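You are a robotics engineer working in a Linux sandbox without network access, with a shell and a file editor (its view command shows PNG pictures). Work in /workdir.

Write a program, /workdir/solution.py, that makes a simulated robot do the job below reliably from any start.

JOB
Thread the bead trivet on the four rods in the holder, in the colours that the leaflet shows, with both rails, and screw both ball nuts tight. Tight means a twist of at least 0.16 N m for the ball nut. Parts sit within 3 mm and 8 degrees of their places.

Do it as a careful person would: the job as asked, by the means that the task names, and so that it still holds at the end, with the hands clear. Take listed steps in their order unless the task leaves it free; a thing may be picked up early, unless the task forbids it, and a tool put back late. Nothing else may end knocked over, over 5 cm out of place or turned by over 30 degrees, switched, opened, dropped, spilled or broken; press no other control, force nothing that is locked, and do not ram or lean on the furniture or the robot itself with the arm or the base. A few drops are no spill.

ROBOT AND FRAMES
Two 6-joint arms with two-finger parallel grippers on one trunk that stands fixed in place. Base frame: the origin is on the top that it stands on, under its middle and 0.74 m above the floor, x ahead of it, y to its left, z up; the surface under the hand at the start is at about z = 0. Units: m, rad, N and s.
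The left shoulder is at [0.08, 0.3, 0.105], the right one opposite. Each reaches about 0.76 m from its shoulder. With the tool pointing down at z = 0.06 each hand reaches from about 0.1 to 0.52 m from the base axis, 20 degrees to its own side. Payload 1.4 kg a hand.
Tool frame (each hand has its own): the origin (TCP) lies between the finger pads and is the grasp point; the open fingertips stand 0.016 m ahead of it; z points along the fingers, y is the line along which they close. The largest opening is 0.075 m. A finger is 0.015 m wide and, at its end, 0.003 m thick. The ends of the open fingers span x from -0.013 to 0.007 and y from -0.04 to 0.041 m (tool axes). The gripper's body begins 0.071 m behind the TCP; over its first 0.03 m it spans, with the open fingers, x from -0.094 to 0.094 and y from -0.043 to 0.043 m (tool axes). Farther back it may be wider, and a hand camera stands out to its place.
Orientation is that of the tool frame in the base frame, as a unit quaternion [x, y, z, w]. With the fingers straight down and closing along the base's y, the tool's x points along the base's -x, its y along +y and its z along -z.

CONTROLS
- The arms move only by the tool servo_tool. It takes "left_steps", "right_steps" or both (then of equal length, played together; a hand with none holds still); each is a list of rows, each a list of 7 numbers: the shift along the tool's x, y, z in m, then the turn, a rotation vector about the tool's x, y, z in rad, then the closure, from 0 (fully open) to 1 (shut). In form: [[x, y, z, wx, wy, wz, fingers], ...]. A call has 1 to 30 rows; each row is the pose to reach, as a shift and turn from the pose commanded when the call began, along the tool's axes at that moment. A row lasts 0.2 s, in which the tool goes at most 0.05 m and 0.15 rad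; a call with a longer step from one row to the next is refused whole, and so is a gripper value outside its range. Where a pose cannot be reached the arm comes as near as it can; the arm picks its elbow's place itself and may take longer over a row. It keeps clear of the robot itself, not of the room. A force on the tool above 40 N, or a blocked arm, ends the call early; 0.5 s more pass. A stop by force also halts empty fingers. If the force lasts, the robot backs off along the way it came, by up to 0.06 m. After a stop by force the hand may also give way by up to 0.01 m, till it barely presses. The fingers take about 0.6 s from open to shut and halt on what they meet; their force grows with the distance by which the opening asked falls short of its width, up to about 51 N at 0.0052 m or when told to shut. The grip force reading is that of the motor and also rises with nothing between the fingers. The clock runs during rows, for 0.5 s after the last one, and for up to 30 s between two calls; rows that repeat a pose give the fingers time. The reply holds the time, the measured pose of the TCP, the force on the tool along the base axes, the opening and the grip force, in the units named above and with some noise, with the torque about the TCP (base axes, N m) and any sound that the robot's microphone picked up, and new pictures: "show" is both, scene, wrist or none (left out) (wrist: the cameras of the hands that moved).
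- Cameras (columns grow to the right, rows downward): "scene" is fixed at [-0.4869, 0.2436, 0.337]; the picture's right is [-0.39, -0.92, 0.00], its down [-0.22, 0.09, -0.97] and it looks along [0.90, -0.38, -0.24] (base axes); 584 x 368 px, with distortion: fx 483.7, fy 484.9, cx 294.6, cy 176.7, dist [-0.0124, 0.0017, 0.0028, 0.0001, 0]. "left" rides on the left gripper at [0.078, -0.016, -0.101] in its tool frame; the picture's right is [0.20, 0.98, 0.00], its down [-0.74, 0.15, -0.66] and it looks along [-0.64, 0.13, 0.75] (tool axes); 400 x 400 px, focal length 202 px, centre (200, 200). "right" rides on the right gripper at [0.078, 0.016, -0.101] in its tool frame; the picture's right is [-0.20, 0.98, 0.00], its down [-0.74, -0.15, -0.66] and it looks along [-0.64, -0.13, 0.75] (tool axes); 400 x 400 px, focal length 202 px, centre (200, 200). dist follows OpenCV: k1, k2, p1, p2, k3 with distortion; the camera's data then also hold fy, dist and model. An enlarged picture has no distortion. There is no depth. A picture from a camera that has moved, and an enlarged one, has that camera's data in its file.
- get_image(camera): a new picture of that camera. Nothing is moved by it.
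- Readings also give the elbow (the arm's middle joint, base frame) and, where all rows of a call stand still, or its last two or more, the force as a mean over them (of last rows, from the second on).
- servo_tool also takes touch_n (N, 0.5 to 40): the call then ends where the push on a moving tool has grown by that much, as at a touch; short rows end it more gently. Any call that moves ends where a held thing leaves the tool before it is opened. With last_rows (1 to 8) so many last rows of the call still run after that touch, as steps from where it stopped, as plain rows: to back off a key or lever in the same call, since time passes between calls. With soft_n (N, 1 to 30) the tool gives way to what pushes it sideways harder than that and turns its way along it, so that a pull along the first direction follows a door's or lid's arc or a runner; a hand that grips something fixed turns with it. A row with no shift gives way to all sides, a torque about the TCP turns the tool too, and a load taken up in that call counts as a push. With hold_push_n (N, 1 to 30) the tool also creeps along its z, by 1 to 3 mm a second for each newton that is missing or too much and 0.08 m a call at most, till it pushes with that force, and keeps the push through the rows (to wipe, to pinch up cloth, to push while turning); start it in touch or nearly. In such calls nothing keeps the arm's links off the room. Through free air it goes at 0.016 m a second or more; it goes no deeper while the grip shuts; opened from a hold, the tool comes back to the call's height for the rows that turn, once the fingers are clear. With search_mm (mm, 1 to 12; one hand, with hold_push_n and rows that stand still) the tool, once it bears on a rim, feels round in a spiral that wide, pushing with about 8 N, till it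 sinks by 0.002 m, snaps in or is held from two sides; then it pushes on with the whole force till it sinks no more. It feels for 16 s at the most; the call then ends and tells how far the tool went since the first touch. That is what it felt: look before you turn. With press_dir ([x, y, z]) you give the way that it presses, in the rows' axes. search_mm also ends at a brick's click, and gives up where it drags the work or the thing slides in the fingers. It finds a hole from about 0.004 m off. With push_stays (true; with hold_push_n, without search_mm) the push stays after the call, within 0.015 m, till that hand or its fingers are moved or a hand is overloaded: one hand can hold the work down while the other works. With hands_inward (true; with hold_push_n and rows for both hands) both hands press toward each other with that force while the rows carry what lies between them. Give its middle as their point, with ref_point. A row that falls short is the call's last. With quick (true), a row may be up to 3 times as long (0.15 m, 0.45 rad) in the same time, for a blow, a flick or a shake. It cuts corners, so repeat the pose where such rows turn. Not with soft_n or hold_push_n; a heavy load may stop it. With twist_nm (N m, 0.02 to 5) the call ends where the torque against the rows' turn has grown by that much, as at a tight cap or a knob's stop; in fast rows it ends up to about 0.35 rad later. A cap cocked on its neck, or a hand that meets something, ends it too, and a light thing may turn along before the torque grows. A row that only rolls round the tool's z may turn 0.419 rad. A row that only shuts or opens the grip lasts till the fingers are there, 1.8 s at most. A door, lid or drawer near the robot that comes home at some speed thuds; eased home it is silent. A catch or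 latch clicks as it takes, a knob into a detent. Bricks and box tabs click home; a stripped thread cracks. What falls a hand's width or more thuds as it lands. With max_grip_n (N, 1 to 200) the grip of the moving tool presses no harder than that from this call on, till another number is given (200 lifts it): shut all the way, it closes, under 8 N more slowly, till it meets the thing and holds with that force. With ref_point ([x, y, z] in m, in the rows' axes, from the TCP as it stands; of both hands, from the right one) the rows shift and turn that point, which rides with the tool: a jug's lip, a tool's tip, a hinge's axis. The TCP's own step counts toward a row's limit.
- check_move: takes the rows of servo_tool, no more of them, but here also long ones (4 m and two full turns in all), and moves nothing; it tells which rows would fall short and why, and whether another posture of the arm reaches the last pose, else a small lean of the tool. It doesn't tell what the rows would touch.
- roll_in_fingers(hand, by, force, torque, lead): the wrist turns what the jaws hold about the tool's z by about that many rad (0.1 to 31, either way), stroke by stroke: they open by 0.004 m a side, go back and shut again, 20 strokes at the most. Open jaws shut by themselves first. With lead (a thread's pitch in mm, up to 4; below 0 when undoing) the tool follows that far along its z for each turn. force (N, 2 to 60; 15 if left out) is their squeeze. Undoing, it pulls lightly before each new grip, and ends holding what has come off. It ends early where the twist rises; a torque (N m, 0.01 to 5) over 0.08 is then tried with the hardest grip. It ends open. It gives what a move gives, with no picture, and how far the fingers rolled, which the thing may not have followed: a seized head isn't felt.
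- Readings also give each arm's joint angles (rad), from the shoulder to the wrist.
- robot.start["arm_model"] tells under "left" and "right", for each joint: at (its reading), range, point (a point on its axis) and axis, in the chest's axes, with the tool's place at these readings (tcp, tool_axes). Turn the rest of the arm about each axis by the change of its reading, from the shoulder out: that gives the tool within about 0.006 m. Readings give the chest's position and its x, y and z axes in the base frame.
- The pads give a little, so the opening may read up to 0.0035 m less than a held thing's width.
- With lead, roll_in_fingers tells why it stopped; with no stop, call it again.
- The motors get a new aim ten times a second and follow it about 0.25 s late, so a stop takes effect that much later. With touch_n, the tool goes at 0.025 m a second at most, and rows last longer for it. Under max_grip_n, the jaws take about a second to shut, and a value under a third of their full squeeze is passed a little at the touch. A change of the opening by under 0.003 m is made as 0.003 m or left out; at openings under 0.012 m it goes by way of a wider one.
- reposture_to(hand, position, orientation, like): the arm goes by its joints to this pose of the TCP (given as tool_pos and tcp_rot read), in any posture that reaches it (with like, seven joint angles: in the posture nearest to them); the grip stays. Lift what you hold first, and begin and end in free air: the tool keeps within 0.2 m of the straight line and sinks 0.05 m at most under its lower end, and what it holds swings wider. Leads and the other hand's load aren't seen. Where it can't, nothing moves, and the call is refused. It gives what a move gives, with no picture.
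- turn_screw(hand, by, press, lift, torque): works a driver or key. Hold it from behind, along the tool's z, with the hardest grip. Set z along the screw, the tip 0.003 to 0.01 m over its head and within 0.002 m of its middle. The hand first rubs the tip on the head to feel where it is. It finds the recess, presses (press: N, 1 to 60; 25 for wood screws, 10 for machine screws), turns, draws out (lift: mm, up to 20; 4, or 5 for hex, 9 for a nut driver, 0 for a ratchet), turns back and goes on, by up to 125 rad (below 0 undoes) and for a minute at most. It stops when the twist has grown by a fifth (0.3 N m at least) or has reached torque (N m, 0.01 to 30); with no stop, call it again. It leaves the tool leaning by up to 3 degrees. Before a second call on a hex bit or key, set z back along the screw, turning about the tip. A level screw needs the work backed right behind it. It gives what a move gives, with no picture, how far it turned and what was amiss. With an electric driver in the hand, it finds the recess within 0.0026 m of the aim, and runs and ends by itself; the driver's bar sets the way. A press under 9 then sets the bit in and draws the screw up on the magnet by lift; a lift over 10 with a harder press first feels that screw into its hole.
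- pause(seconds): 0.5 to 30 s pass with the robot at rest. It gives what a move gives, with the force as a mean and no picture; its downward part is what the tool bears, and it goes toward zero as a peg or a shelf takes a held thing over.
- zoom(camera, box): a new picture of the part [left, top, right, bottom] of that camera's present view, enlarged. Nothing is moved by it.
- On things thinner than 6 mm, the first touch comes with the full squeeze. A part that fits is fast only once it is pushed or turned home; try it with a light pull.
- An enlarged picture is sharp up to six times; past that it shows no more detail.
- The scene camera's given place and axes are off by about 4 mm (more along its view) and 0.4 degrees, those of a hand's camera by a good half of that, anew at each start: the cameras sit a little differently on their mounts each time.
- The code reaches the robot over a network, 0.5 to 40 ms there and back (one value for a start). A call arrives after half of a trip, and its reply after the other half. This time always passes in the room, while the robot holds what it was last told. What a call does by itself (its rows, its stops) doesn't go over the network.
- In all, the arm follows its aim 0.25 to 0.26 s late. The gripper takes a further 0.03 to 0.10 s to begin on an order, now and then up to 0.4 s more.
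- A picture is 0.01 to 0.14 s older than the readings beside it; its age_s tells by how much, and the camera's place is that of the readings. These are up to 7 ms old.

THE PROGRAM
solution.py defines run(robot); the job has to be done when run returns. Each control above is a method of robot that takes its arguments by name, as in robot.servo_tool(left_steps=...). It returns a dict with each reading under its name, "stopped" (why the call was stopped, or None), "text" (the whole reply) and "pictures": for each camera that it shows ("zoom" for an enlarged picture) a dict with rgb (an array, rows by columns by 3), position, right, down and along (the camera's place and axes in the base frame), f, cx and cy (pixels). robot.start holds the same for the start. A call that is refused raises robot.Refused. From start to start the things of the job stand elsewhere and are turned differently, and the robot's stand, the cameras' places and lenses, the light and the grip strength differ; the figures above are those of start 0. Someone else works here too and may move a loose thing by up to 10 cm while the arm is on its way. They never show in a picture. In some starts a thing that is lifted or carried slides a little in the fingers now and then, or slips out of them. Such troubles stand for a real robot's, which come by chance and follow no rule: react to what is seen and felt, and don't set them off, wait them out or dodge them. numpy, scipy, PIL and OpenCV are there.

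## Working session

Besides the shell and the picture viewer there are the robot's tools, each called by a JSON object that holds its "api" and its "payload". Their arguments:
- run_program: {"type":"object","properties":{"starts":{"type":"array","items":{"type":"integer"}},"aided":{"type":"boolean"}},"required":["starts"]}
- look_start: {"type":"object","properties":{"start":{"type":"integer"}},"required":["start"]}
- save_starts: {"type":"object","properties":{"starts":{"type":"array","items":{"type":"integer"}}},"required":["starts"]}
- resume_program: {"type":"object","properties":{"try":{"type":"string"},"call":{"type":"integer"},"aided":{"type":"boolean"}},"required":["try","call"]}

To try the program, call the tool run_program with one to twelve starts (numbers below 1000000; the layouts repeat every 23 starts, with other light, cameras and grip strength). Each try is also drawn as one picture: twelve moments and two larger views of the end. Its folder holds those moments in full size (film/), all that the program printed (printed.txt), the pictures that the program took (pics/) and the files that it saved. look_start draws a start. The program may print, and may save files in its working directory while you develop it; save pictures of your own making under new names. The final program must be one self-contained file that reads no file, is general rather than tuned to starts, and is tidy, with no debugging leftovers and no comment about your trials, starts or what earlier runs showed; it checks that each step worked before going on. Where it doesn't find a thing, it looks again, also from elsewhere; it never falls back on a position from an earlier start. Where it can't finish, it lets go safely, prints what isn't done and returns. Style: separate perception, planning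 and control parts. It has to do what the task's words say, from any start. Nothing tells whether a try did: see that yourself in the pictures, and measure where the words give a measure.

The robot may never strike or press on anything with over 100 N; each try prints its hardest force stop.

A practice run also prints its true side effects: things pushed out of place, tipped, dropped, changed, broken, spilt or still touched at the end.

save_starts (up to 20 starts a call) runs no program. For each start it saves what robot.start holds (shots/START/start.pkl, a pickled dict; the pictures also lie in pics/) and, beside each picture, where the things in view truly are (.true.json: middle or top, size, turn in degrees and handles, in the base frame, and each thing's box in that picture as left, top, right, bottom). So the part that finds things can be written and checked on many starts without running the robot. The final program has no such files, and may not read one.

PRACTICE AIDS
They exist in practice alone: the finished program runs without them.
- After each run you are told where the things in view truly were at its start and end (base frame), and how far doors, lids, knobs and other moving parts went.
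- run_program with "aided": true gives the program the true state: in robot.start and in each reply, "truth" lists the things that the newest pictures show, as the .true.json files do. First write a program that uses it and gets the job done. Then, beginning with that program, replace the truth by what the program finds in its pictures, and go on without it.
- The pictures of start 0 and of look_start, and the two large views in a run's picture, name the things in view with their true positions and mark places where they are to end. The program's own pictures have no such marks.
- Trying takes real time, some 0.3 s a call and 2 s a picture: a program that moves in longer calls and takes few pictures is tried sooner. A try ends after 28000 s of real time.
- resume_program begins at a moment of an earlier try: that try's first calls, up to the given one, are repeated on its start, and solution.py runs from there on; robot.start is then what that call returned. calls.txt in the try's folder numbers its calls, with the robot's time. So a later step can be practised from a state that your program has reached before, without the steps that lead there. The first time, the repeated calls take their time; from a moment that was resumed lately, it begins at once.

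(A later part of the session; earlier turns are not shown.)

```bash
cd /workdir && cat src/62_skills*
```

```text
# ---------------------------------------------------------------- taking and setting down

GRIP_FORCE = 25


def sight_part(cell, arm, part):
    """Makes sure from above that a part lies where and as it was thought to."""
    expected = part.pose
    cell.locate(arm, part)
    gap = gap_between(expected, part.pose)
    if np.linalg.norm(gap[:3]) > 0.018 or np.linalg.norm(gap[3:]) > 0.15:
        raise Setback(f"the {part.kind} part has moved")
    view = cell.measure(arm, part, 0.005)
    if part.kind in COLOURS or part.kind in cell.scene.dropped - {"rail"}:
        axis = hole_axis(view, part.kind, part.pose)
        note("  stands %.0f" % np.degrees(angle_between(axis, part.pose[:3, 2])))
        if angle_between(axis, part.pose[:3, 2]) > (0.7 if part.upright else 0.3):
            part.pose = tipped(part.kind, part.pose, UP if axis[2] > 0.8 else axis)
            raise Setback(f"the {part.kind} part lies another way up")


def pick(cell, move):
    arm, part, grip = move.arm, move.part, move.take.grip
    to_tool, pinch = inverse(part.pose) @ move.take.tool, carry(grip.approach, middle_of(part.kind))
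    arm.open_to(grip.opening(part.kind), at_once=False)
    cell.travel(arm, arm.posture_for(withdrawn(move.take.tool, STANDOFF)))
    sight_part(cell, arm, part)
    arm.glide(withdrawn(part.pose @ to_tool, 0.018))
    cell.measure(arm, part, 0.002)
    goal = part.pose @ to_tool
    arm.aim(goal, pinch, 0.02, lambda miss: np.linalg.norm(miss[:3]) < 0.0012, tries=3)
    note("  at", arm.miss(goal, pinch) * 1e3)
    arm.sink(pinch, carry(goal, pinch)[2], 0.001)
    note("  down", gap_between(arm.tool, goal, pinch) * 1e3, arm.force)
    hold = grip.hold if part.kind == "rail" else inverse(arm.tool) @ part.pose
    hold = shifted(hold, carry(hold, middle_of(part.kind)) * [0, -1, 0])
    arm.load = Load(part.kind, hold, chances=3 * move.direct)
    cell.scene.loose.remove(part)
    arm.shut(GRIP_FORCE)
    if not arm.holds:
        raise Setback(f"the {arm.side} hand has missed its part")
    arm.glide(withdrawn(goal, STANDOFF))
    cell.measure_load(arm)
    note("  held", gap_between(grip.hold, arm.load.pose, middle_of(part.kind))[:3] * 1e3, arm.opening)


def set_down(cell, arm, put):
    kind, middle = arm.load.kind, middle_of(arm.load.kind)
    cell.travel(arm, arm.posture_for(withdrawn(put.tool, STANDOFF)))
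    with suppress(Setback):
        cell.measure_load(arm)
    if not arm.holds:
        raise Setback(f"the {arm.side} hand has lost its part")
    goal = shifted(put.tool, carry(put.part, middle) - carry(put.tool, arm.load.middle))
    if kind == "rail":
        goal = put.part @ inverse(arm.load.pose)
    arm.glide(shifted(goal, 0.008 * UP))
    arm.sink(arm.load.middle, carry(put.part, middle)[2] - 0.003, 0.001)
    note("  set", gap_between(arm.tool, goal, arm.load.middle) * 1e3, arm.force)
    cell.scene.loose.append(Part(kind, put.part))
    arm.load = None
    arm.open_to(put.grip.opening(kind))
    arm.glide(withdrawn(arm.tool, STANDOFF))


def back_off(cell, arm):
    """Lets go of what is not the arm's load, and leaves any narrow place the way it was entered."""
    if arm.load:
        arm.shut(GRIP_FORCE)
    if not arm.holds and arm.closure == 1.0:
        arm.open_to(TURNING_OPENING)
    spheres = moved(arm.load.pose, part_spheres(arm.load.kind)) if arm.holds else None
    if cell.space(arm).clearance(arm.joints, arm.opening, spheres)[0] < 0.012:
        if arm.holds:
            arm.dip(np.zeros(3), arm.tool[2, 3] + 0.025)
        else:
            arm.glide(withdrawn(arm.tool, 0.03))


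# ---------------------------------------------------------------- threading

def line_up(cell, arm, rods, entry):
    """Hovers with the held part so that a swing of the shoulder will set it on its rods."""
    load, scene = arm.load, cell.scene
    reach = ROD_TIPS[-1, 0] if load.kind == "rail" else 0.0
    gap = 0.007 + 0.4 * (ROD_TIPS[:, 2].max() - mouth_of(rods)[2])
    allowed = 0.0013 if load.kind in COLOURS else 0.0008

    def goal():
        return scene.holder @ entry @ inverse(load.pose)

    def size(miss):
        return max(np.linalg.norm(miss[:3]) + reach * abs(miss[5]), 0.03 * np.linalg.norm(miss[3:5]))

    def sight(doubt):
        cell.sight_holder(arm, doubt)
        if load.chances < 0:
            raise Setback(f"the {load.kind} part has rolled in the fingers")

    aside = np.array([0.022, -0.032, 0.0] if load.kind == "rail" else [0.0]) * np.sign(arm.calibration.mount[1, 3])
    above = shifted(goal(), (HOVER + 0.008) * UP) @ frame(None, np.outer(aside, [0, 1, 0]))
    above = arm.posture_for(above)
    cell.travel(arm, above)
    arm.come_to(arm.posture_for(shifted(arm.calibration.tool(above), -0.008 * UP)), 0.7)
    sight(0.005)
    for _ in range(4):
        arm.aim(goal(), load.place, gap, lambda miss: size(miss) < 0.6 * allowed)
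        note("  aimed", arm.miss(goal(), load.place) * 1e3)
        sight(0.001)
        note("  miss", arm.miss(goal(), load.place) * 1e3)
        if size(arm.miss(goal(), load.place)) < allowed:
            return
    if size(arm.miss(goal(), load.place)) > 2 * allowed:
        raise Setback(f"the {load.kind} part does not come to rest over its rod")


def slip_on(cell, arm, rods):
    """Lowers the held part onto its rods; a nut is pressed onto the thread and started on it."""
    load, scene = arm.load, cell.scene
    tips = carry(scene.holder, mouth_of(rods))[2]
    with suppress(Setback):
        if load.kind == "nut":
            arm.dip(load.place, tips - 0.011)
        else:
            arm.sink(load.place, tips - sinking(load.kind), 0.003)
        cell.sight_holder(arm, 0.002, hanging=False)
    offset = carry(inverse(scene.holder) @ arm.tool, load.place) - mouth_of(rods)
    note("  sunk", offset * 1e3, arm.force)
    if np.hypot(*offset[:2]) > 0.005 or -offset[2] < {"nut": 0.0015, "rail": 0.005}.get(load.kind, 0.004):
        raise Setback(f"the {load.kind} part has not gone onto its rod")
    if load.kind == "nut":
        axis = frame(scene.holder[:3, :3], carry(arm.tool, load.place))
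        with suppress(Setback):
            arm.sweep(spun(shifted(arm.tool, -0.004 * UP), axis, -np.linspace(0, FIRST_TURN, 13)[1:]))


def thread(cell, arm, rods, entry):
    """Puts the held part on its rods, and looks whether it is there when it has left the fingers."""
    kind, scene = arm.load.kind, cell.scene
    try:
        line_up(cell, arm, rods, entry)
        slip_on(cell, arm, rods)
    except Setback:
        arm.shut(GRIP_FORCE)
        if arm.holds:
            raise
    there, arm.load = arm.holds, None
    scene.threaded.append((kind, rods))
    with suppress(Setback):
        arm.open_to(release_opening(kind))
        arm.glide(withdrawn(arm.tool, 0.03))
        seen = shows_threaded(cell.sight_holder(arm, 0.002), scene)
        there = there if seen is None else seen
    if not there:
        scene.threaded.pop()
        scene.dropped.add(kind)
        raise Missing(f"the {kind} part is not on its rod")


# ---------------------------------------------------------------- screwing a nut down

# A stroke is given by its grip (N), the torque that ends it (N m) and its turn in a row (rad).
RUNNING = (28, 0.11, 0.125)
TIGHTENING = [(45, 0.25, 0.04)] * 2 + [(60, 0.23, 0.04)] * 2 + [(60, 0.2, 0.04)] * 4
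NUT_TRAVEL = 0.0065


def turn_nut(stroke, nut, grip, twist, step, press=0.0005):
    """One stroke, and the way back with open fingers; returns whether the torque ended it."""
    arm = stroke.arm
    arm.shut(grip)
    if abs(arm.opening - width_of("nut") + 0.001) > 0.005:
        raise Setback("the fingers have missed the nut")
    start, bound = stroke.reached(nut.pose, arm.tool), False
    try:
        arm.sweep(stroke.arc(shifted(nut.pose, -press * UP), start, stroke.last, step), twist_nm=twist)
    except Twisted:
        bound = True
    end = stroke.reached(nut.pose, arm.tool)
    note("  stroke %.0f" % np.degrees(start - end), bound, "w %.1f g %.0f" % (arm.opening * 1e3, arm.squeeze), (inverse(nut.pose) @ arm.tool @ stroke.hold)[:3, 3] * 1e3, arm.force)
    nut.pose = shifted(nut.pose, -(start - end) / (2 * np.pi) * THREAD_LEAD * UP)
    arm.open_to(TURNING_OPENING)
    arm.sweep(stroke.arc(nut.pose, end, stroke.first, 0.125))
    return bound


def close_in(cell, stroke, seat):
    """Brings the open fingers round the nut, at the start of the stroke; returns the nut."""
    arm, scene = stroke.arm, cell.scene
    cell.recall_holder(arm)
    arm.open_to(TURNING_OPENING, at_once=False)
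    above = withdrawn(stroke.tool(scene.holder @ seat, stroke.middle), np.array([STANDOFF, 0.035, 0.025]))
    cell.travel(arm, arm.posture_for(above))
    with suppress(Setback):
        cell.sight_holder(arm, 0.005)
    nut = Part("nut", scene.holder @ shifted(seat, NUT_TRAVEL / 2 * UP))
    cell.measure(arm, nut, 0.003)
    arm.glide(withdrawn(stroke.tool(nut.pose, stroke.middle), 0.015))
    cell.measure(arm, nut, 0.002)
    arm.glide(stroke.tool(nut.pose, stroke.middle), pace=0.005)
    arm.sweep(stroke.arc(nut.pose, stroke.middle, stroke.first, 0.125))
    return nut


def screw_down(cell):
    """Runs the last threaded nut down its rod, then turns it firmly until it twice stands a tight twist."""
    scene, seat = cell.scene, cell.scene.stack()[-1].pose
    stroke = cell.choose(nut_strokes(cell.spaces, scene.holder @ seat), "turn the nut")
    note("== screw", stroke.arm.side, np.degrees([stroke.first, stroke.last]))
    nut = close_in(cell, stroke, seat)
    most = (NUT_TRAVEL / THREAD_LEAD + 1) * 2 * np.pi / (stroke.first - stroke.last)
    for count in range(int(most) + 1):
        if count % 3 == 0:
            with suppress(Setback):
                cell.measure(stroke.arm, nut, 0.002)
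        if turn_nut(stroke, nut, *RUNNING, press=0.003 if count < 3 else 0.0005):
            break
    stops = 0
    for firmly in TIGHTENING:
        with suppress(Setback):
            cell.measure(stroke.arm, nut, 0.002)
        stops = stops + 1 if turn_nut(stroke, nut, *firmly) else 0
        if stops == 2:
            break
    stroke.arm.sweep(stroke.arc(nut.pose, stroke.first, stroke.middle, 0.125))
    stroke.arm.glide(withdrawn(stroke.arm.tool, 0.03))
    cell.sight_holder(stroke.arm, 0.003)
    cell.measure(stroke.arm, nut, 0.002)
    gap = carry(inverse(scene.holder @ seat), nut.place)[2]
    note("  nut gap %.1f strokes %d stops %d" % (gap * 1e3, count, stops))
    if stops < 2 or (gap > 0.002 and count < 0.6 * most):
        raise Setback("the nut is not down and tight")
```

```bash
cd /workdir && cat src/60_cell* src/64_job*
```

```text
# ---------------------------------------------------------------- getting about and looking round

SURVEY = np.array([(0.17, 10, -25, 0.16, 3), (0.17, 25, 25, 0.16, 3), (0.17, 40, 75, 0.16, 3),
                   (0.2, 65, 65, 0.25, 25), (0.2, 25, 25, 0.25, 25), (0.2, -15, -15, 0.25, 25)])
PARKED = (0.17, 0, 0, 0.19, 15)
STOCK = {"rail": 2, "nut": 2, **dict.fromkeys(COLOURS, 4)}


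def lookout(arm, radius, bearing, facing, height, tilt):
    """A posture by the tool's place from the arm's foot; bearing and facing are degrees toward the middle."""
    bearing, facing = np.radians([bearing, facing]) * -np.sign(arm.chain.foot[1])
    place = arm.chain.foot + [radius * np.cos(bearing), radius * np.sin(bearing), height]
    return arm.chain.solve(frame(hand_axes(facing, np.radians(tilt)), place))


class Workcell:
    """Both arms and what is known of the things round them.

    Its unrest grows with each setback, and makes it look from other places and choose other ways."""

    def __init__(self, robot):
        self.arms = [Arm(robot, side) for side in ("left", "right")]
        self.scene, self.sighted = None, {}
        self.unrest, self.random = 0, np.random.default_rng(0)

    def choose(self, options, what):
        if not options:
            raise Setback(f"no way was found to {what}")
        return min(options, key=lambda option: option.cost + 1.5 * self.unrest * self.random.random())

    def other(self, arm):
        return self.arms[1 - self.arms.index(arm)]

    def space(self, arm, without=()):
        other = self.other(arm)
        return Space(self.scene, arm.calibration, other.calibration, lookout(other, *PARKED), without)

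    @property
    def spaces(self):
        return {arm: partial(self.space, arm) for arm in self.arms}

    def park(self, arm):
        if np.abs(arm.joints - lookout(arm, *PARKED)).max() > 0.1:
            self.route(arm, lookout(arm, *PARKED))

    def travel(self, arm, goal):
        self.park(self.other(arm))
        self.route(arm, goal)

    def route(self, arm, goal):
        opening = max(arm.opening, FULL_OPENING * (1 - arm.closure))
        load = arm.load and moved(arm.load.pose, part_spheres(arm.load.kind))
        way = find_route(self.space(arm), arm.joints, goal, opening, load)
        if way is None:
            raise Setback(f"no clear way was found for the {arm.side} arm")
        arm.follow(way)

    def lookouts(self):
        return SURVEY + min(self.unrest, 2) * self.random.uniform([0, -5, -10, 0, -2], [0, 3, 10, 0.02, 2], SURVEY.shape)

    def survey(self):
        """Calibrates the arms and finds everything on the table; returns the colours that the leaflet shows."""
        views = []
        for arm in self.arms:
            arm.follow([lookout(arm, *PARKED)])
        for arm in self.arms:
            plain = []
            for spot in self.lookouts():
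                arm.follow([lookout(arm, *spot)])
                plain.append(arm.look())
                if spot[-1] > 15:
                    views += [arm.zoom([x, 110], 100) for x in (100, 300)]
            arm.follow([lookout(arm, *PARKED)])
            arm.calibration.mount = find_mount(plain)
            views += plain
        balls = [ball for view in views for ball in find_balls(view)]
        misfit = calibrate([arm.calibration for arm in self.arms], balls)
        note("misfit", misfit)
        if misfit > 0.008:
            raise Setback("the beads do not show well enough to calibrate the arms")
        for view in views:
            view.pose = view.calibration.camera(view.joints)
        holders, leaflets = find_standing(HOLDER_PATTERN, views), find_standing(LEAFLET_PATTERN, views)
        if not holders or not leaflets:
            raise Setback("the holder or the leaflet does not show")
        self.scene = Scene(holders[0][1], leaflets[0][1], [])
        readings = [read_drawing(view, self.scene.leaflet) for view in views]
        self.take_stock(views, balls)
        return bead_colours(readings) or self.study_leaflet(readings)

    def study_leaflet(self, readings):
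        for arm, spot in itertools.product(self.arms, self.lookouts()[3:]):
            self.travel(arm, lookout(arm, *spot))
            view = arm.zoom_on(carry(self.scene.leaflet, on_sheet(*DRAWING)), 0.08)
            readings.append(read_drawing(view, self.scene.leaflet))
            if bead_colours(readings):
                return bead_colours(readings)
        raise Setback("the leaflet cannot be read")

    def search(self):
        """Looks the whole table over again."""
        views = []
        for arm, spot in itertools.product(self.arms, self.lookouts()):
            with suppress(Setback):
                self.travel(arm, lookout(arm, *spot))
                views.append(arm.look())
                if spot[-1] > 15:
                    views += [arm.zoom([x, 110], 100) for x in (100, 300)]
        self.take_stock(views, [ball for view in views for ball in find_balls(view)])

    def take_stock(self, views, balls):
        scene = self.scene
        scene.bare = bare_table(views)
        for view in views:
            view.hide(carry(scene.leaflet, leaflet_corners()))
        groups = group([ball for ball in balls if lies_loose(ball, scene)], 0.03)
        groups.sort(key=lambda sightings: -sum(ball.support / ball.distance ** 2 for ball in sightings))
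        found = [Part(g[0].kind, frame(None, g[0].place - middle_of(g[0].kind))) for g in groups]
        for view in views:
            view.hide(carry(scene.holder, box_corners([SOCKET[0], SOCKET[1], scene.tops().max()])))
        found += [Part("rail", pose) for _, pose in find_standing(RAIL_PATTERN, views)]
        scene.loose = [part for kind in STOCK for part in [p for p in found if p.kind == kind][:self.unused(kind)]]
        note("stock", [(p.kind, *(p.place[:2] * 1e3).round().astype(int).tolist()) for p in scene.loose])

    def unused(self, kind):
        return STOCK[kind] - sum(threaded == kind for threaded, _ in self.scene.threaded)

    def locate(self, arm, part):
        """Finds a part again from close by, and every ball round it."""
        scene, view = self.scene, arm.look()
        view.hide(carry(scene.leaflet, leaflet_corners()))
        seen = []
        for ball in find_balls(view):
            if ball.distance < 0.35 and lies_loose(ball, scene):
                same = [p for p in scene.loose if p.kind == ball.kind and p not in seen
                        and np.linalg.norm(p.middle - ball.place) < 0.025]
                if not same:
                    note("new", ball.kind, ball.place)
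                    same = [Part(ball.kind, frame())]
                    scene.loose += same
                seen.append(min(same, key=lambda p: np.linalg.norm(p.middle - ball.place)))
                seen[-1].pose = shifted(seen[-1].pose, ball.place - seen[-1].middle)
        pose = refind_rail(view, part.pose) if part.kind == "rail" else part.pose if part in seen else None
        if pose is None:
            scene.loose.remove(part)
            raise Missing(f"the {part.kind} part is not where it was")
        part.pose = pose

    def measure(self, arm, part, shift):
        """Refines the pose of a part, given in the base frame, from a close-up; returns that view."""
        view = arm.close_up(part.kind, part.pose)
        pose = measure_part(view, part.kind, part.pose, shift)
        if pose is None:
            raise Setback(f"the {part.kind} part does not show where it should be")
        part.pose = pose
        return view

    def measure_load(self, arm, hanging=True):
        """Finds how the held part lies in the fingers; a ball that may have rolled there is unfit for the rods."""
        load = arm.load
        if not arm.holds:
            raise Setback(f"the {arm.side} hand has lost its part")
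        view = arm.close_up(load.kind, arm.tool @ load.pose)
        tool = view.pose @ inverse(arm.calibration.mount)
        pose = measure_part(view, load.kind, tool @ load.pose, 0.003, 0.03)
        if pose is None:
            raise Setback(f"the {load.kind} part does not show between the fingers")
        leniency = 1 + 0.15 * self.unrest
        if hanging and load.kind in COLOURS:
            axis = hole_axis(view, load.kind, pose)
            note("  axis %.1f" % np.degrees(angle_between(axis, pose[:3, 2])), axis @ pose[:3, :3] * 57.3)
            if angle_between(axis, pose[:3, 2]) > 0.15 * leniency:
                pose, load.chances = tipped(load.kind, pose, axis), -1
        if hanging and load.kind == "nut" and np.linalg.norm(pose[:3, 3] - carry(tool, load.place)) > 0.003 * leniency:
            load.chances = -1
        load.pose = inverse(tool) @ pose
        return view

    def recall_holder(self, arm):
        """Goes by the holder's pose as this arm last saw it, since each arm errs in its own way."""
        self.scene.holder = self.sighted.get(arm.side, self.scene.holder)

    def sight_holder(self, arm, doubt, hanging=True):
        """Measures the held part and the holder against each other."""
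        views = [self.measure_load(arm, hanging)] if arm.load else []
        views.append(arm.zoom_on(carry(self.scene.holder, np.vstack([box_corners(PLATE), ROD_TIPS])), 0.01))
        for view in views if arm.load else []:
            view.hide(outline(arm.load.kind, arm.tool @ arm.load.pose, view))
        fit = fit_holder(views, self.scene, doubt)
        if fit.support < 0.6:
            fit = fit_holder(views, self.scene, 2.5 * doubt)
        note("  holder sup %.2f n %d doubt %.2f" % (fit.support, fit.count, fit.doubt(ROD_TIPS.mean(0)) * 1e3), "moved", gap_between(self.scene.holder, fit.pose, ROD_TIPS.mean(0)) * 1e3)
        if fit.support < 0.6:
            raise Setback("the holder does not show where it should be")
        self.scene.holder = self.sighted[arm.side] = fit.pose
        return views[-1]


# ======================================================================================
# The job
# ======================================================================================

class Job:
    """Takes the assembly on step by step, and tries a step again after a setback."""

    PATIENCE = 14

    def __init__(self, robot):
        self.cell = Workcell(robot)
        self.steps, self.tight, self.stale, self.tried = None, 0, False, []

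    @property
    def threaded(self):
        return self.cell.scene.threaded if self.steps else []

    @property
    def progress(self):
        return bool(self.steps) + len(self.threaded) + self.tight

    def work(self):
        """Returns None when the job is done, else the last setback."""
        best, idle, trouble = 0, 0, None
        while self.tight < 2:
            if idle > self.PATIENCE:
                return trouble or Setback("the parts could not be brought within reach")
            try:
                self.advance()
            except (Setback, ValueError) as setback:
                note("!!", setback)
                trouble = setback
                self.recover(setback)
            idle += 1
            if self.progress > best:
                best, idle, self.cell.unrest, self.tried = self.progress, 0, 0, []
                checkpoint(self)
        return None

    def advance(self):
        holding = [arm for arm in self.cell.arms if arm.load]
        if self.steps is None:
            self.steps = assembly_steps(self.cell.survey())
        elif holding:
            self.deliver(holding[0], *self.steps[len(self.threaded)])
        elif sum(kind == "nut" for kind, _ in self.threaded) > self.tight:
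            screw_down(self.cell)
            self.tight += 1
        else:
            self.fetch(*self.steps[len(self.threaded)])

    def fetch(self, kind, rods):
        cell = self.cell
        if self.stale or not any(part.kind == kind for part in cell.scene.loose):
            cell.search()
        self.stale = True
        parts = [part for part in cell.scene.loose if part.kind == kind]
        onto = ways_onto(cell.spaces, cell.scene, kind, rods)
        moves = direct_moves(cell.spaces, parts, onto)
        if not moves or cell.unrest > 3:
            moves += relay_moves(cell.spaces, cell.scene, parts, onto)
        for move, (side, place) in itertools.product(moves, self.tried):
            move.cost += 2 * (side == move.arm.side and np.linalg.norm(place - move.part.place) < 0.015)
        move = cell.choose(moves, f"take a {kind} part")
        self.tried.append((move.arm.side, move.part.place))
        self.stale = False
        note("==", kind, rods, move.arm.side, move.part.place, move.direct, "%.1f" % move.cost)
        pick(cell, move)

    def deliver(self, arm, kind, rods):
        cell, load = self.cell, arm.load
        cell.recall_holder(arm)
        options = []
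        if load.chances > 0:
            options = rod_options(cell.space(arm), cell.scene.holder, kind, rods, [Grip(load.pose, load.pose)])
        if options:
            load.chances -= 1
            thread(cell, arm, rods, inverse(cell.scene.holder) @ cell.choose(options, "thread it").part)
        else:
            self.put_by(arm, rods)

    def put_by(self, arm, rods):
        """Sets the held part down where it can be taken afresh."""
        cell, kind, choices = self.cell, arm.load.kind, resting_grips(arm.load)
        handy = handy_spots(cell.spaces, cell.scene, kind, ways_onto(cell.spaces, cell.scene, kind, rods))
        options = (put_options(cell.space(arm), kind, handy, choices)
                   or table_options(cell.space(arm), kind, turned(kind, free_spots(cell.scene, kind)), choices[:3], True))
        put = cell.choose(options, f"set the {kind} part down")
        note("== put by", arm.side, put.part[:3, 3] * 1e3, "%.1f" % put.cost)
        set_down(cell, arm, put)

    def recover(self, setback):
        cell = self.cell
        cell.unrest += 1
        for arm in cell.arms if self.steps else []:
            with suppress(Setback):
                back_off(cell, arm)
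            if arm.load and not arm.holds:
                cell.scene.dropped.add(arm.load.kind)
                arm.load, self.stale = None, True
        if self.steps and isinstance(setback, Missing):
            kind = self.steps[len(self.threaded)][0]
            self.stale |= sum(part.kind == kind for part in cell.scene.loose) < cell.unused(kind)

    def leave(self):
        """Sets down what is held and takes both hands away."""
        for arm in self.cell.arms if self.steps else []:
            for _ in range(3):
                try:
                    if arm.load:
                        self.put_by(arm, self.steps[len(self.threaded)][1])
                    self.cell.park(arm)
                    break
                except Setback as setback:
                    self.recover(setback)

    def undone(self):
        if self.steps is None:
            return "everything"
        left = [f"{kind} on rod {', '.join(str(rod + 1) for rod in rods)}"
                for kind, rods in self.steps[len(self.threaded):]]
        return "; ".join(left + [f"tightening {2 - self.tight} of the nuts"])


def run(robot):
    job = Job(robot)
    trouble = job.work()
    job.leave()
    print(f"Not done: {job.undone()} ({trouble})." if trouble else "The trivet is threaded and both nuts are tight.")
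```

```bash
cd /workdir && cat src/50_arm* src/42_grasps*
```

```text
# ======================================================================================
# Control
# ======================================================================================

class Setback(Exception):
    """A step did not work out."""


class Missing(Setback):
    """A part is not where it was thought to be."""


class Twisted(Setback):
    """A turn of the hand has met the torque that was to end it."""


@dataclass(eq=False)
class Load(Part):
    """A held part, in the tool's frame, and how often this hold may yet be tried on the rods."""
    chances: int = 0


SHOULDER = np.eye(6)[1]


class Arm:
    """Moves one arm by its joints, making up for their friction, and takes its pictures."""

    FRICTION = np.array([[0.005, 0.019, 0.012, 0.012, 0.010, 0.009], [0.005, 0.019, 0.019, 0.012, 0.010, 0.009]])

    def __init__(self, robot, side):
        self.robot, self.side = robot, side
        self.chain = Chain(robot.start["arm_model"][side], np.array(robot.start["chest position"]))
        self.read(robot.start)
        picture = robot.start["pictures"][side]
        self.calibration = Calibration(self.chain, inverse(self.chain.forward(self.joints)) @ camera_pose(picture))
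        self.focal, self.centre = picture["f"], np.array([picture["cx"], picture["cy"]])
        self.size = np.array(picture["rgb"].shape[1::-1])
        self.friction, self.settling = self.FRICTION.copy(), self.FRICTION[0] * 1.2
        self.closure, self.command, self.load = 0.0, self.joints, None
        self.rest()

    @property
    def tool(self):
        return self.calibration.tool(self.joints)

    @property
    def holds(self):
        """Whether the fingers are as far apart as their load is wide."""
        return self.load is not None and abs(self.opening - width_of(self.load.kind) + 0.001) < 0.004

    def call(self, control, **arguments):
        try:
            return getattr(self.robot, control)(**arguments)
        except self.robot.Refused as refusal:
            raise Setback(f"the {self.side} arm refused a call: {refusal}") from refusal

    def read(self, reply):
        value = {name[len(self.side) + 1:]: v for name, v in reply.items() if name.startswith(self.side + "_")}
        self.joints = self.chain.fuse(np.array(value["joint angles"])[Chain.JOINTS],
                                      frame(Rotation.from_quat(value["tcp_rot"]).as_matrix(), value["tool_pos"]))
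        self.opening, self.squeeze = value["width"], value["grip_force"]
        self.force, self.torque = np.array(value["force"]), np.array(value["wrist_torque"])

    def within_limits(self, q):
        return np.clip(q, self.chain.limits[:, 0] + 0.01, self.chain.limits[:, 1] - 0.01)

    def step_to(self, command):
        """Commands a posture close by, which the joints then take with the least tremor."""
        command = self.within_limits(command)
        pose = self.chain.forward(command)
        self.read(self.call("reposture_to", hand=self.side, position=pose[:3, 3].tolist(),
                            orientation=Rotation.from_matrix(pose[:3, :3]).as_quat().tolist(),
                            like=np.insert(command, 2, 0.0).tolist()))
        self.command = command

    def rest(self):
        """Makes the present posture the commanded one, so that no joint creeps on."""
        self.step_to(self.joints)

    def play(self, commands, **options):
        """Sends joint commands as rows of 0.2 s each."""
        rows, last = [], self.command
        for command in self.within_limits(commands):
            step = gap_between(self.chain.forward(last), self.chain.forward(command))
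            count = int(max(np.linalg.norm(step[:3]) / 0.044, np.linalg.norm(step[3:]) / 0.135)) + 1
            rows += list(np.linspace(last, command, count + 1)[1:])
            last = command
        for first in range(0, len(rows), 30):
            part = np.array(rows[first:first + 30])
            steps = inverse(self.chain.forward(self.command)) @ self.chain.forward(part)
            steps = np.c_[steps[:, :3, 3], rotvec(steps[:, :3, :3]), np.full(len(part), self.closure)]
            reply = self.call("servo_tool", **{self.side + "_steps": steps.tolist()}, **options)
            self.command = part[-1]
            self.read(reply)
            if reply["stopped"]:
                self.rest()
                kind = Twisted if "torque grew" in reply["stopped"] else Setback
                raise kind(f"the {self.side} arm was stopped: {reply['stopped']}")

    def lead(self, change, least):
        """How far a command has to run ahead of each joint to move it that way."""
        return np.where(change > least, self.friction[0], np.where(change < -least, -self.friction[1], 0.0))

    def learn(self, change, rate=0.5):
        """Takes the friction of joints that have just slid from how far they trail their command."""
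        for way, sign in enumerate((1, -1)):
            trail = np.clip(sign * (self.command - self.joints), -0.003, 2.2 * self.FRICTION[way])
            self.friction[way] += (sign * change > 0.012) * rate * (trail - self.friction[way])

    def follow(self, postures, pace=0.035):
        """Goes straight from posture to posture, at most `pace` metres a row, easing into each."""
        commands, last = [], self.joints
        for goal in postures:
            step, change = gap_between(self.chain.forward(last), self.chain.forward(goal)), goal - last
            length = max(np.linalg.norm(step[:3]), 0.3 * np.linalg.norm(step[3:]),
                         0.25 * np.abs(change * JOINT_WEIGHTS).max())
            count = int(length / pace) + 1
            shares = np.arange(1, count + 1) / count
            if length > 0.06:
                shares = np.r_[0.3 / count, shares[:-1], 1 - 0.3 / count, 1.0]
            commands += list(last + shares[:, None] * change + self.lead(change, 0.004))
            last = goal
        self.play(commands + commands[-1:] * 2)
        self.learn(change, 0.3)

    def glide(self, goal, pace=0.012):
        """Moves the tool along a straight line."""
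        start, gap = self.tool, gap_between(self.tool, goal)
        count = int(max(np.linalg.norm(gap[:3]), 0.15 * np.linalg.norm(gap[3:])) / pace) + 1
        shares = np.arange(1, count + 1)[:, None] / count
        self.sweep(frame(rot(shares * gap[3:]) @ start[:3, :3], start[:3, 3] + shares * gap[:3]), 0.003 / count)

    def sweep(self, poses, least=0.004, **options):
        """Takes the tool through these poses, one a row; joints that move less than `least` get no lead."""
        postures = self.calibration.joints(poses)
        postures = postures[self.chain.slack(postures) > -0.05]
        if not len(postures):
            raise Setback(f"the {self.side} arm cannot reach that far")
        commands = postures + self.lead(np.diff(np.vstack([self.joints, postures]), axis=0), least)
        self.play(list(commands) + [commands[-1]] * 2, **options)

    def come_to(self, goal, rate=0.6):
        """Comes down to a posture from the same side of every joint, so that play and friction repeat."""
        back = goal - [0.012, 0.016, 0.016, 0.02, 0.016, 0.016] - self.friction[1]
        if np.abs(goal - self.joints).max() > 0.06:
            self.play([back] * 2)
        else:
            self.step_to(back)
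        self.step_to(goal + self.settling)
        self.play([self.command, self.command, goal])
        self.settling = np.clip(self.settling + rate * (goal - self.joints), -0.02, 0.05)

    def posture_for(self, tools):
        """The posture for a pose of the tool, or for the first of several that is in reach."""
        postures = self.calibration.joints(np.reshape(tools, (-1, 4, 4)))
        postures = postures[self.chain.slack(postures) > 0.02]
        if not len(postures):
            raise Setback(f"the {self.side} arm cannot reach that pose")
        return postures[0]

    def swung(self, q, point, height):
        """The posture in which the shoulder alone has brought a point of the tool to a height."""
        for _ in range(2):
            rise = height - carry(self.calibration.tool(q), point)[2]
            q = q + SHOULDER * rise / self.chain.jacobian(q, point)[2, 1]
        return q

    def miss(self, goal, point):
        """By how much a point of the tool would miss its place in the goal if the shoulder swung it there."""
        there = self.swung(self.joints, point, carry(goal, point)[2])
        return gap_between(self.calibration.tool(there), goal, point)

    def aim(self, goal, point, gap, accept, tries=6):
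        """Hovers so that a swing of the shoulder would bring the tool to the goal."""
        hover = self.swung(self.posture_for(goal), point, carry(goal, point)[2] + gap)
        for attempt in range(tries):
            self.come_to(hover, max(0.7 / (1 + attempt), 0.3))
            if accept(self.miss(goal, point)):
                break

    def dip(self, point, height, pace=0.003):
        """Lowers or lifts a point of the tool with the shoulder alone: the other joints stay stuck."""
        start = self.joints
        change = self.swung(start, point, height) - start
        count = int(abs(height - carry(self.tool, point)[2]) / pace) + 1
        commands = start + np.arange(1, count + 1)[:, None] / count * change + self.lead(change, 0.001)
        self.play(list(commands) + [commands[-1]] * 2)

    def sink(self, point, height, tolerance):
        """Dips until the point is down, or something bears it."""
        if carry(self.tool, point)[2] > height + tolerance:
            self.dip(point, height)
        for _ in range(2):
            if carry(self.tool, point)[2] < height + tolerance or self.force[2] > 3.0:
                break
            more = self.swung(self.joints, point, height) - self.joints
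            self.play(self.command + np.array([0.3, 0.6, 0.9, 0.9, 0.9])[:, None] * more)

    def open_to(self, opening, at_once=True):
        self.closure = float(np.clip(1 - opening / FULL_OPENING, 0, 1))
        for _ in range(3 * at_once):
            self.play([self.joints] * 2)
            if self.opening > opening - 0.003:
                break

    def shut(self, force):
        self.closure = 1.0
        for _ in range(4):
            self.play([self.joints] * 4, max_grip_n=force)
            if self.squeeze > 0.7 * force or self.opening < 0.005:
                break

    def look(self):
        return View(self.call("get_image", camera=self.side)["pictures"][self.side], self.calibration, self.opening)

    def zoom(self, middle, half):
        """An enlarged picture round a pixel of the plain one."""
        half = int(np.clip(half, self.size.min() / 12, self.size.min() / 2))
        middle = np.clip(middle, half, self.size - half).round().astype(int)
        reply = self.call("zoom", camera=self.side, box=np.r_[middle - half, middle + half].tolist())
        return View(reply["pictures"]["zoom"], self.calibration, self.opening)

    def zoom_on(self, points, margin):
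        """An enlarged picture that shows these points of the base frame, with a margin round them."""
        local = carry(inverse(self.calibration.camera(self.joints)), np.reshape(points, (-1, 3)))
        depth = np.maximum(local[:, 2:], 0.02)
        pixels, margins = local[:, :2] / depth * self.focal + self.centre, margin / depth * self.focal
        low, high = np.clip([(pixels - margins).min(0), (pixels + margins).max(0)], 0, self.size)
        return self.zoom((low + high) / 2, (high - low).max() / 2)

    def close_up(self, kind, pose):
        points = carry(pose, box_corners(RAIL) if kind == "rail" else [middle_of(kind)])
        return self.zoom_on(points, 0.008 if kind == "rail" else 0.027)


# ---------------------------------------------------------------- grips, and where they work

STANDOFF, HOVER = 0.045, 0.016
YAWS = np.radians(np.arange(0, 360, 10))
FIRST_TURN, TURNING_OPENING = np.radians(60), 0.04


@dataclass(eq=False)
class Grip:
    """A way of holding a part: its pose in the tool's frame when it is taken and when it is put."""
    approach: np.ndarray
    hold: np.ndarray
    cost: float = 0.0
    direct: bool = False
    room: float = 0.022

    def opening(self, kind):
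        return width_of(kind) + self.room


def pinched(kind, tilt, lean=0, skew=0, offset=0.0, depth=0.009):
    """The pose of a part in the frame of a tool that holds it at these angles, in degrees."""
    axes = hand_axes(*np.radians([skew, tilt, lean]))
    pinch = [-0.002, 0, 0.0135 if kind == "rail" else depth]
    return inverse(frame(axes, middle_of(kind) + [offset, 0, 0.001 * (kind == "rail")] - axes @ pinch))


@lru_cache
def grips(kind):
    """Square grips, fit for threading, and awkward ones that get a part out of a corner."""
    def cost(tilt, lean=0, skew=0, offset=0.0):
        return (abs(tilt - 20) / 20) ** 2 + abs(lean) / 6 + abs(skew) / 12 + abs(offset) / 0.03

    found = [Grip(pinched(kind, tilt), pinched(kind, tilt), cost(tilt), True)
             for tilt in (-30, -15, 0, 10, 15, 20, 25, 30, 35, 40)]
    if kind == "rail":
        ways = itertools.product((0, 20, 35), (-14, 0, 14), (-22, 0, 22), (-0.04, 0.0, 0.04))
        return found + [Grip(pinched(kind, *way), pinched(kind, way[0], offset=way[3]), cost(*way))
                        for way in ways if any(way[1:])]
    for way in itertools.product((-25, -10, 5, 20, 35), (-16, -9, 0, 9, 16)):
        found.append(Grip(*[pinched(kind, *way, depth=0.011)] * 2, cost(*way) + 1, room=0.01))
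    return found


@lru_cache
def righting_grips(kind):
    """Grips on a ball that lies with its top toward x, after which it is put down nearly on its foot."""
    tilts = [(-35, 40), (-32, 42), (-30, 40)]
    return ([Grip(pinched(kind, back), pinched(kind, ahead), k) for k, (back, ahead) in enumerate(tilts)]
            + [Grip(pinched(kind, ahead, skew=180), pinched(kind, back), k) for k, (back, ahead) in enumerate(tilts)])


def resting_grips(load):
    """The grip on a held part and, for a ball, others by which it would be put down less upright."""
    holds = [load.pose] + [pinched(load.kind, tilt) for tilt in range(-30, 41, 10) if load.kind != "rail"]
    return [Grip(hold, hold, 15 * angle_between(hold[:3, 2], load.pose[:3, 2]), room=0.03) for hold in holds]


def release_opening(kind):
    return width_of(kind) + 0.007


def sinking(kind):
    """How far below the highest tip of its rods a part's underside is taken before it is let go."""
    return {"rail": 0.018, "nut": 0.004}.get(kind, 0.015)


def turned(kind, poses):
    """The poses in which a part is as good as in the given ones."""
    turns = frame(about(2, np.array([0, np.pi]) if kind == "rail" else YAWS))
    return (np.reshape(poses, (-1, 1, 4, 4)) @ turns).reshape(-1, 4, 4)


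def stances(part):
    """The level poses by which a loose part's grips are reckoned."""
    if part.upright or part.kind == "rail":
        return turned(part.kind, part.pose)
    yaws = np.radians([-7, 0, 7] if part.kind == "nut" else [-7, 0, 7, 173, 180, 187])
    return frame(about(2, heading(part.pose[:3, 2]) + yaws), part.middle - middle_of(part.kind))


def withdrawn(tool, distance):
    return tool @ frame(None, np.multiply.outer(distance, -UP))


def spun(pose, pivot, angles):
    """A pose turned about the z axis of another."""
    return pivot @ frame(about(2, angles)) @ inverse(pivot) @ pose


def mouth_of(rods):
    """Where, in the holder's frame, a part's underside first meets its rods."""
    return ROD_TIPS[rods].mean(0) * [1, 1, 0] + ROD_TIPS[rods].max(0) * UP


@dataclass(eq=False)
class Option:
    """A grip on a part in some pose, the pose of the tool for it, and how much it is disliked."""
    grip: Grip
    part: np.ndarray
    tool: np.ndarray
    cost: float


def rate(space, poses, choices, holds, path, room, least, enough):
    """Options for every grip at every pose whose path is in reach and clear."""
    if not len(poses) or not choices:
        return []
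    tools = (poses[None] @ inverse(np.array(holds))[:, None]).reshape(-1, 4, 4)
    q = space.calibration.joints(path(tools[:, None]))
    slack = space.calibration.chain.slack(q).min(1)
    usable = np.nonzero(slack > 0.05)[0]
    if not len(usable):
        return []
    gaps = room(q[usable]).reshape(len(usable), -1).min(1)
    strain = 0.6 * (q[usable, 0, 4] - np.pi / 2) ** 2 + 0.3 * q[usable, 0, 5] ** 2 + 0.05 / slack[usable]
    costs = strain + 4 * np.clip((enough - gaps) / (enough - least), 0, 1) ** 2
    return [Option(choices[k // len(poses)], poses[k % len(poses)], tools[k], cost + choices[k // len(poses)].cost)
            for k, cost, gap in zip(usable, costs, gaps) if gap > least]


def table_options(space, kind, poses, choices, held=False):
    """Ways to take a part from the table in these poses, or to set a held one down there."""
    options = []
    for opening in {grip.opening(kind) for grip in choices}:
        alike = [grip for grip in choices if grip.opening(kind) == opening]
        options += rate(space, poses, alike, [grip.hold if held else grip.approach for grip in alike],
                        lambda tools: withdrawn(tools, np.array([0, 0.5, 1]) * STANDOFF),
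                        partial(space.clearance, opening=opening, fingertips=0.02), 0.005, 0.016)
    return options


def rod_options(space, holder, kind, rods, choices):
    """Ways to bring a part over its rods and down onto them; a view along the row is disliked."""
    mouth = holder @ frame(None, mouth_of(rods))

    def path(tools):
        down = shifted(tools, np.multiply.outer([0, HOVER + 0.008, -sinking(kind)], UP))
        if kind == "nut":
            down = np.hstack([down, spun(down[:, 2:], mouth, -FIRST_TURN * np.arange(1, 5) / 4)])
        return np.hstack([down, withdrawn(down[:, -1:], np.array([0.015, 0.03]))])

    options = rate(space, turned(kind, mouth), choices, [grip.hold for grip in choices],
                   path, partial(space.clearance, opening=release_opening(kind)), 0.002 * (kind != "nut"), 0.007)
    for option in options:
        option.cost += 0.8 * (option.tool[:3, 1] @ holder[:3, 1]) ** 4
    return options


def cheapest_by(key, options):
    return {key(option): option for option in sorted(options, key=lambda option: -option.cost)}
```

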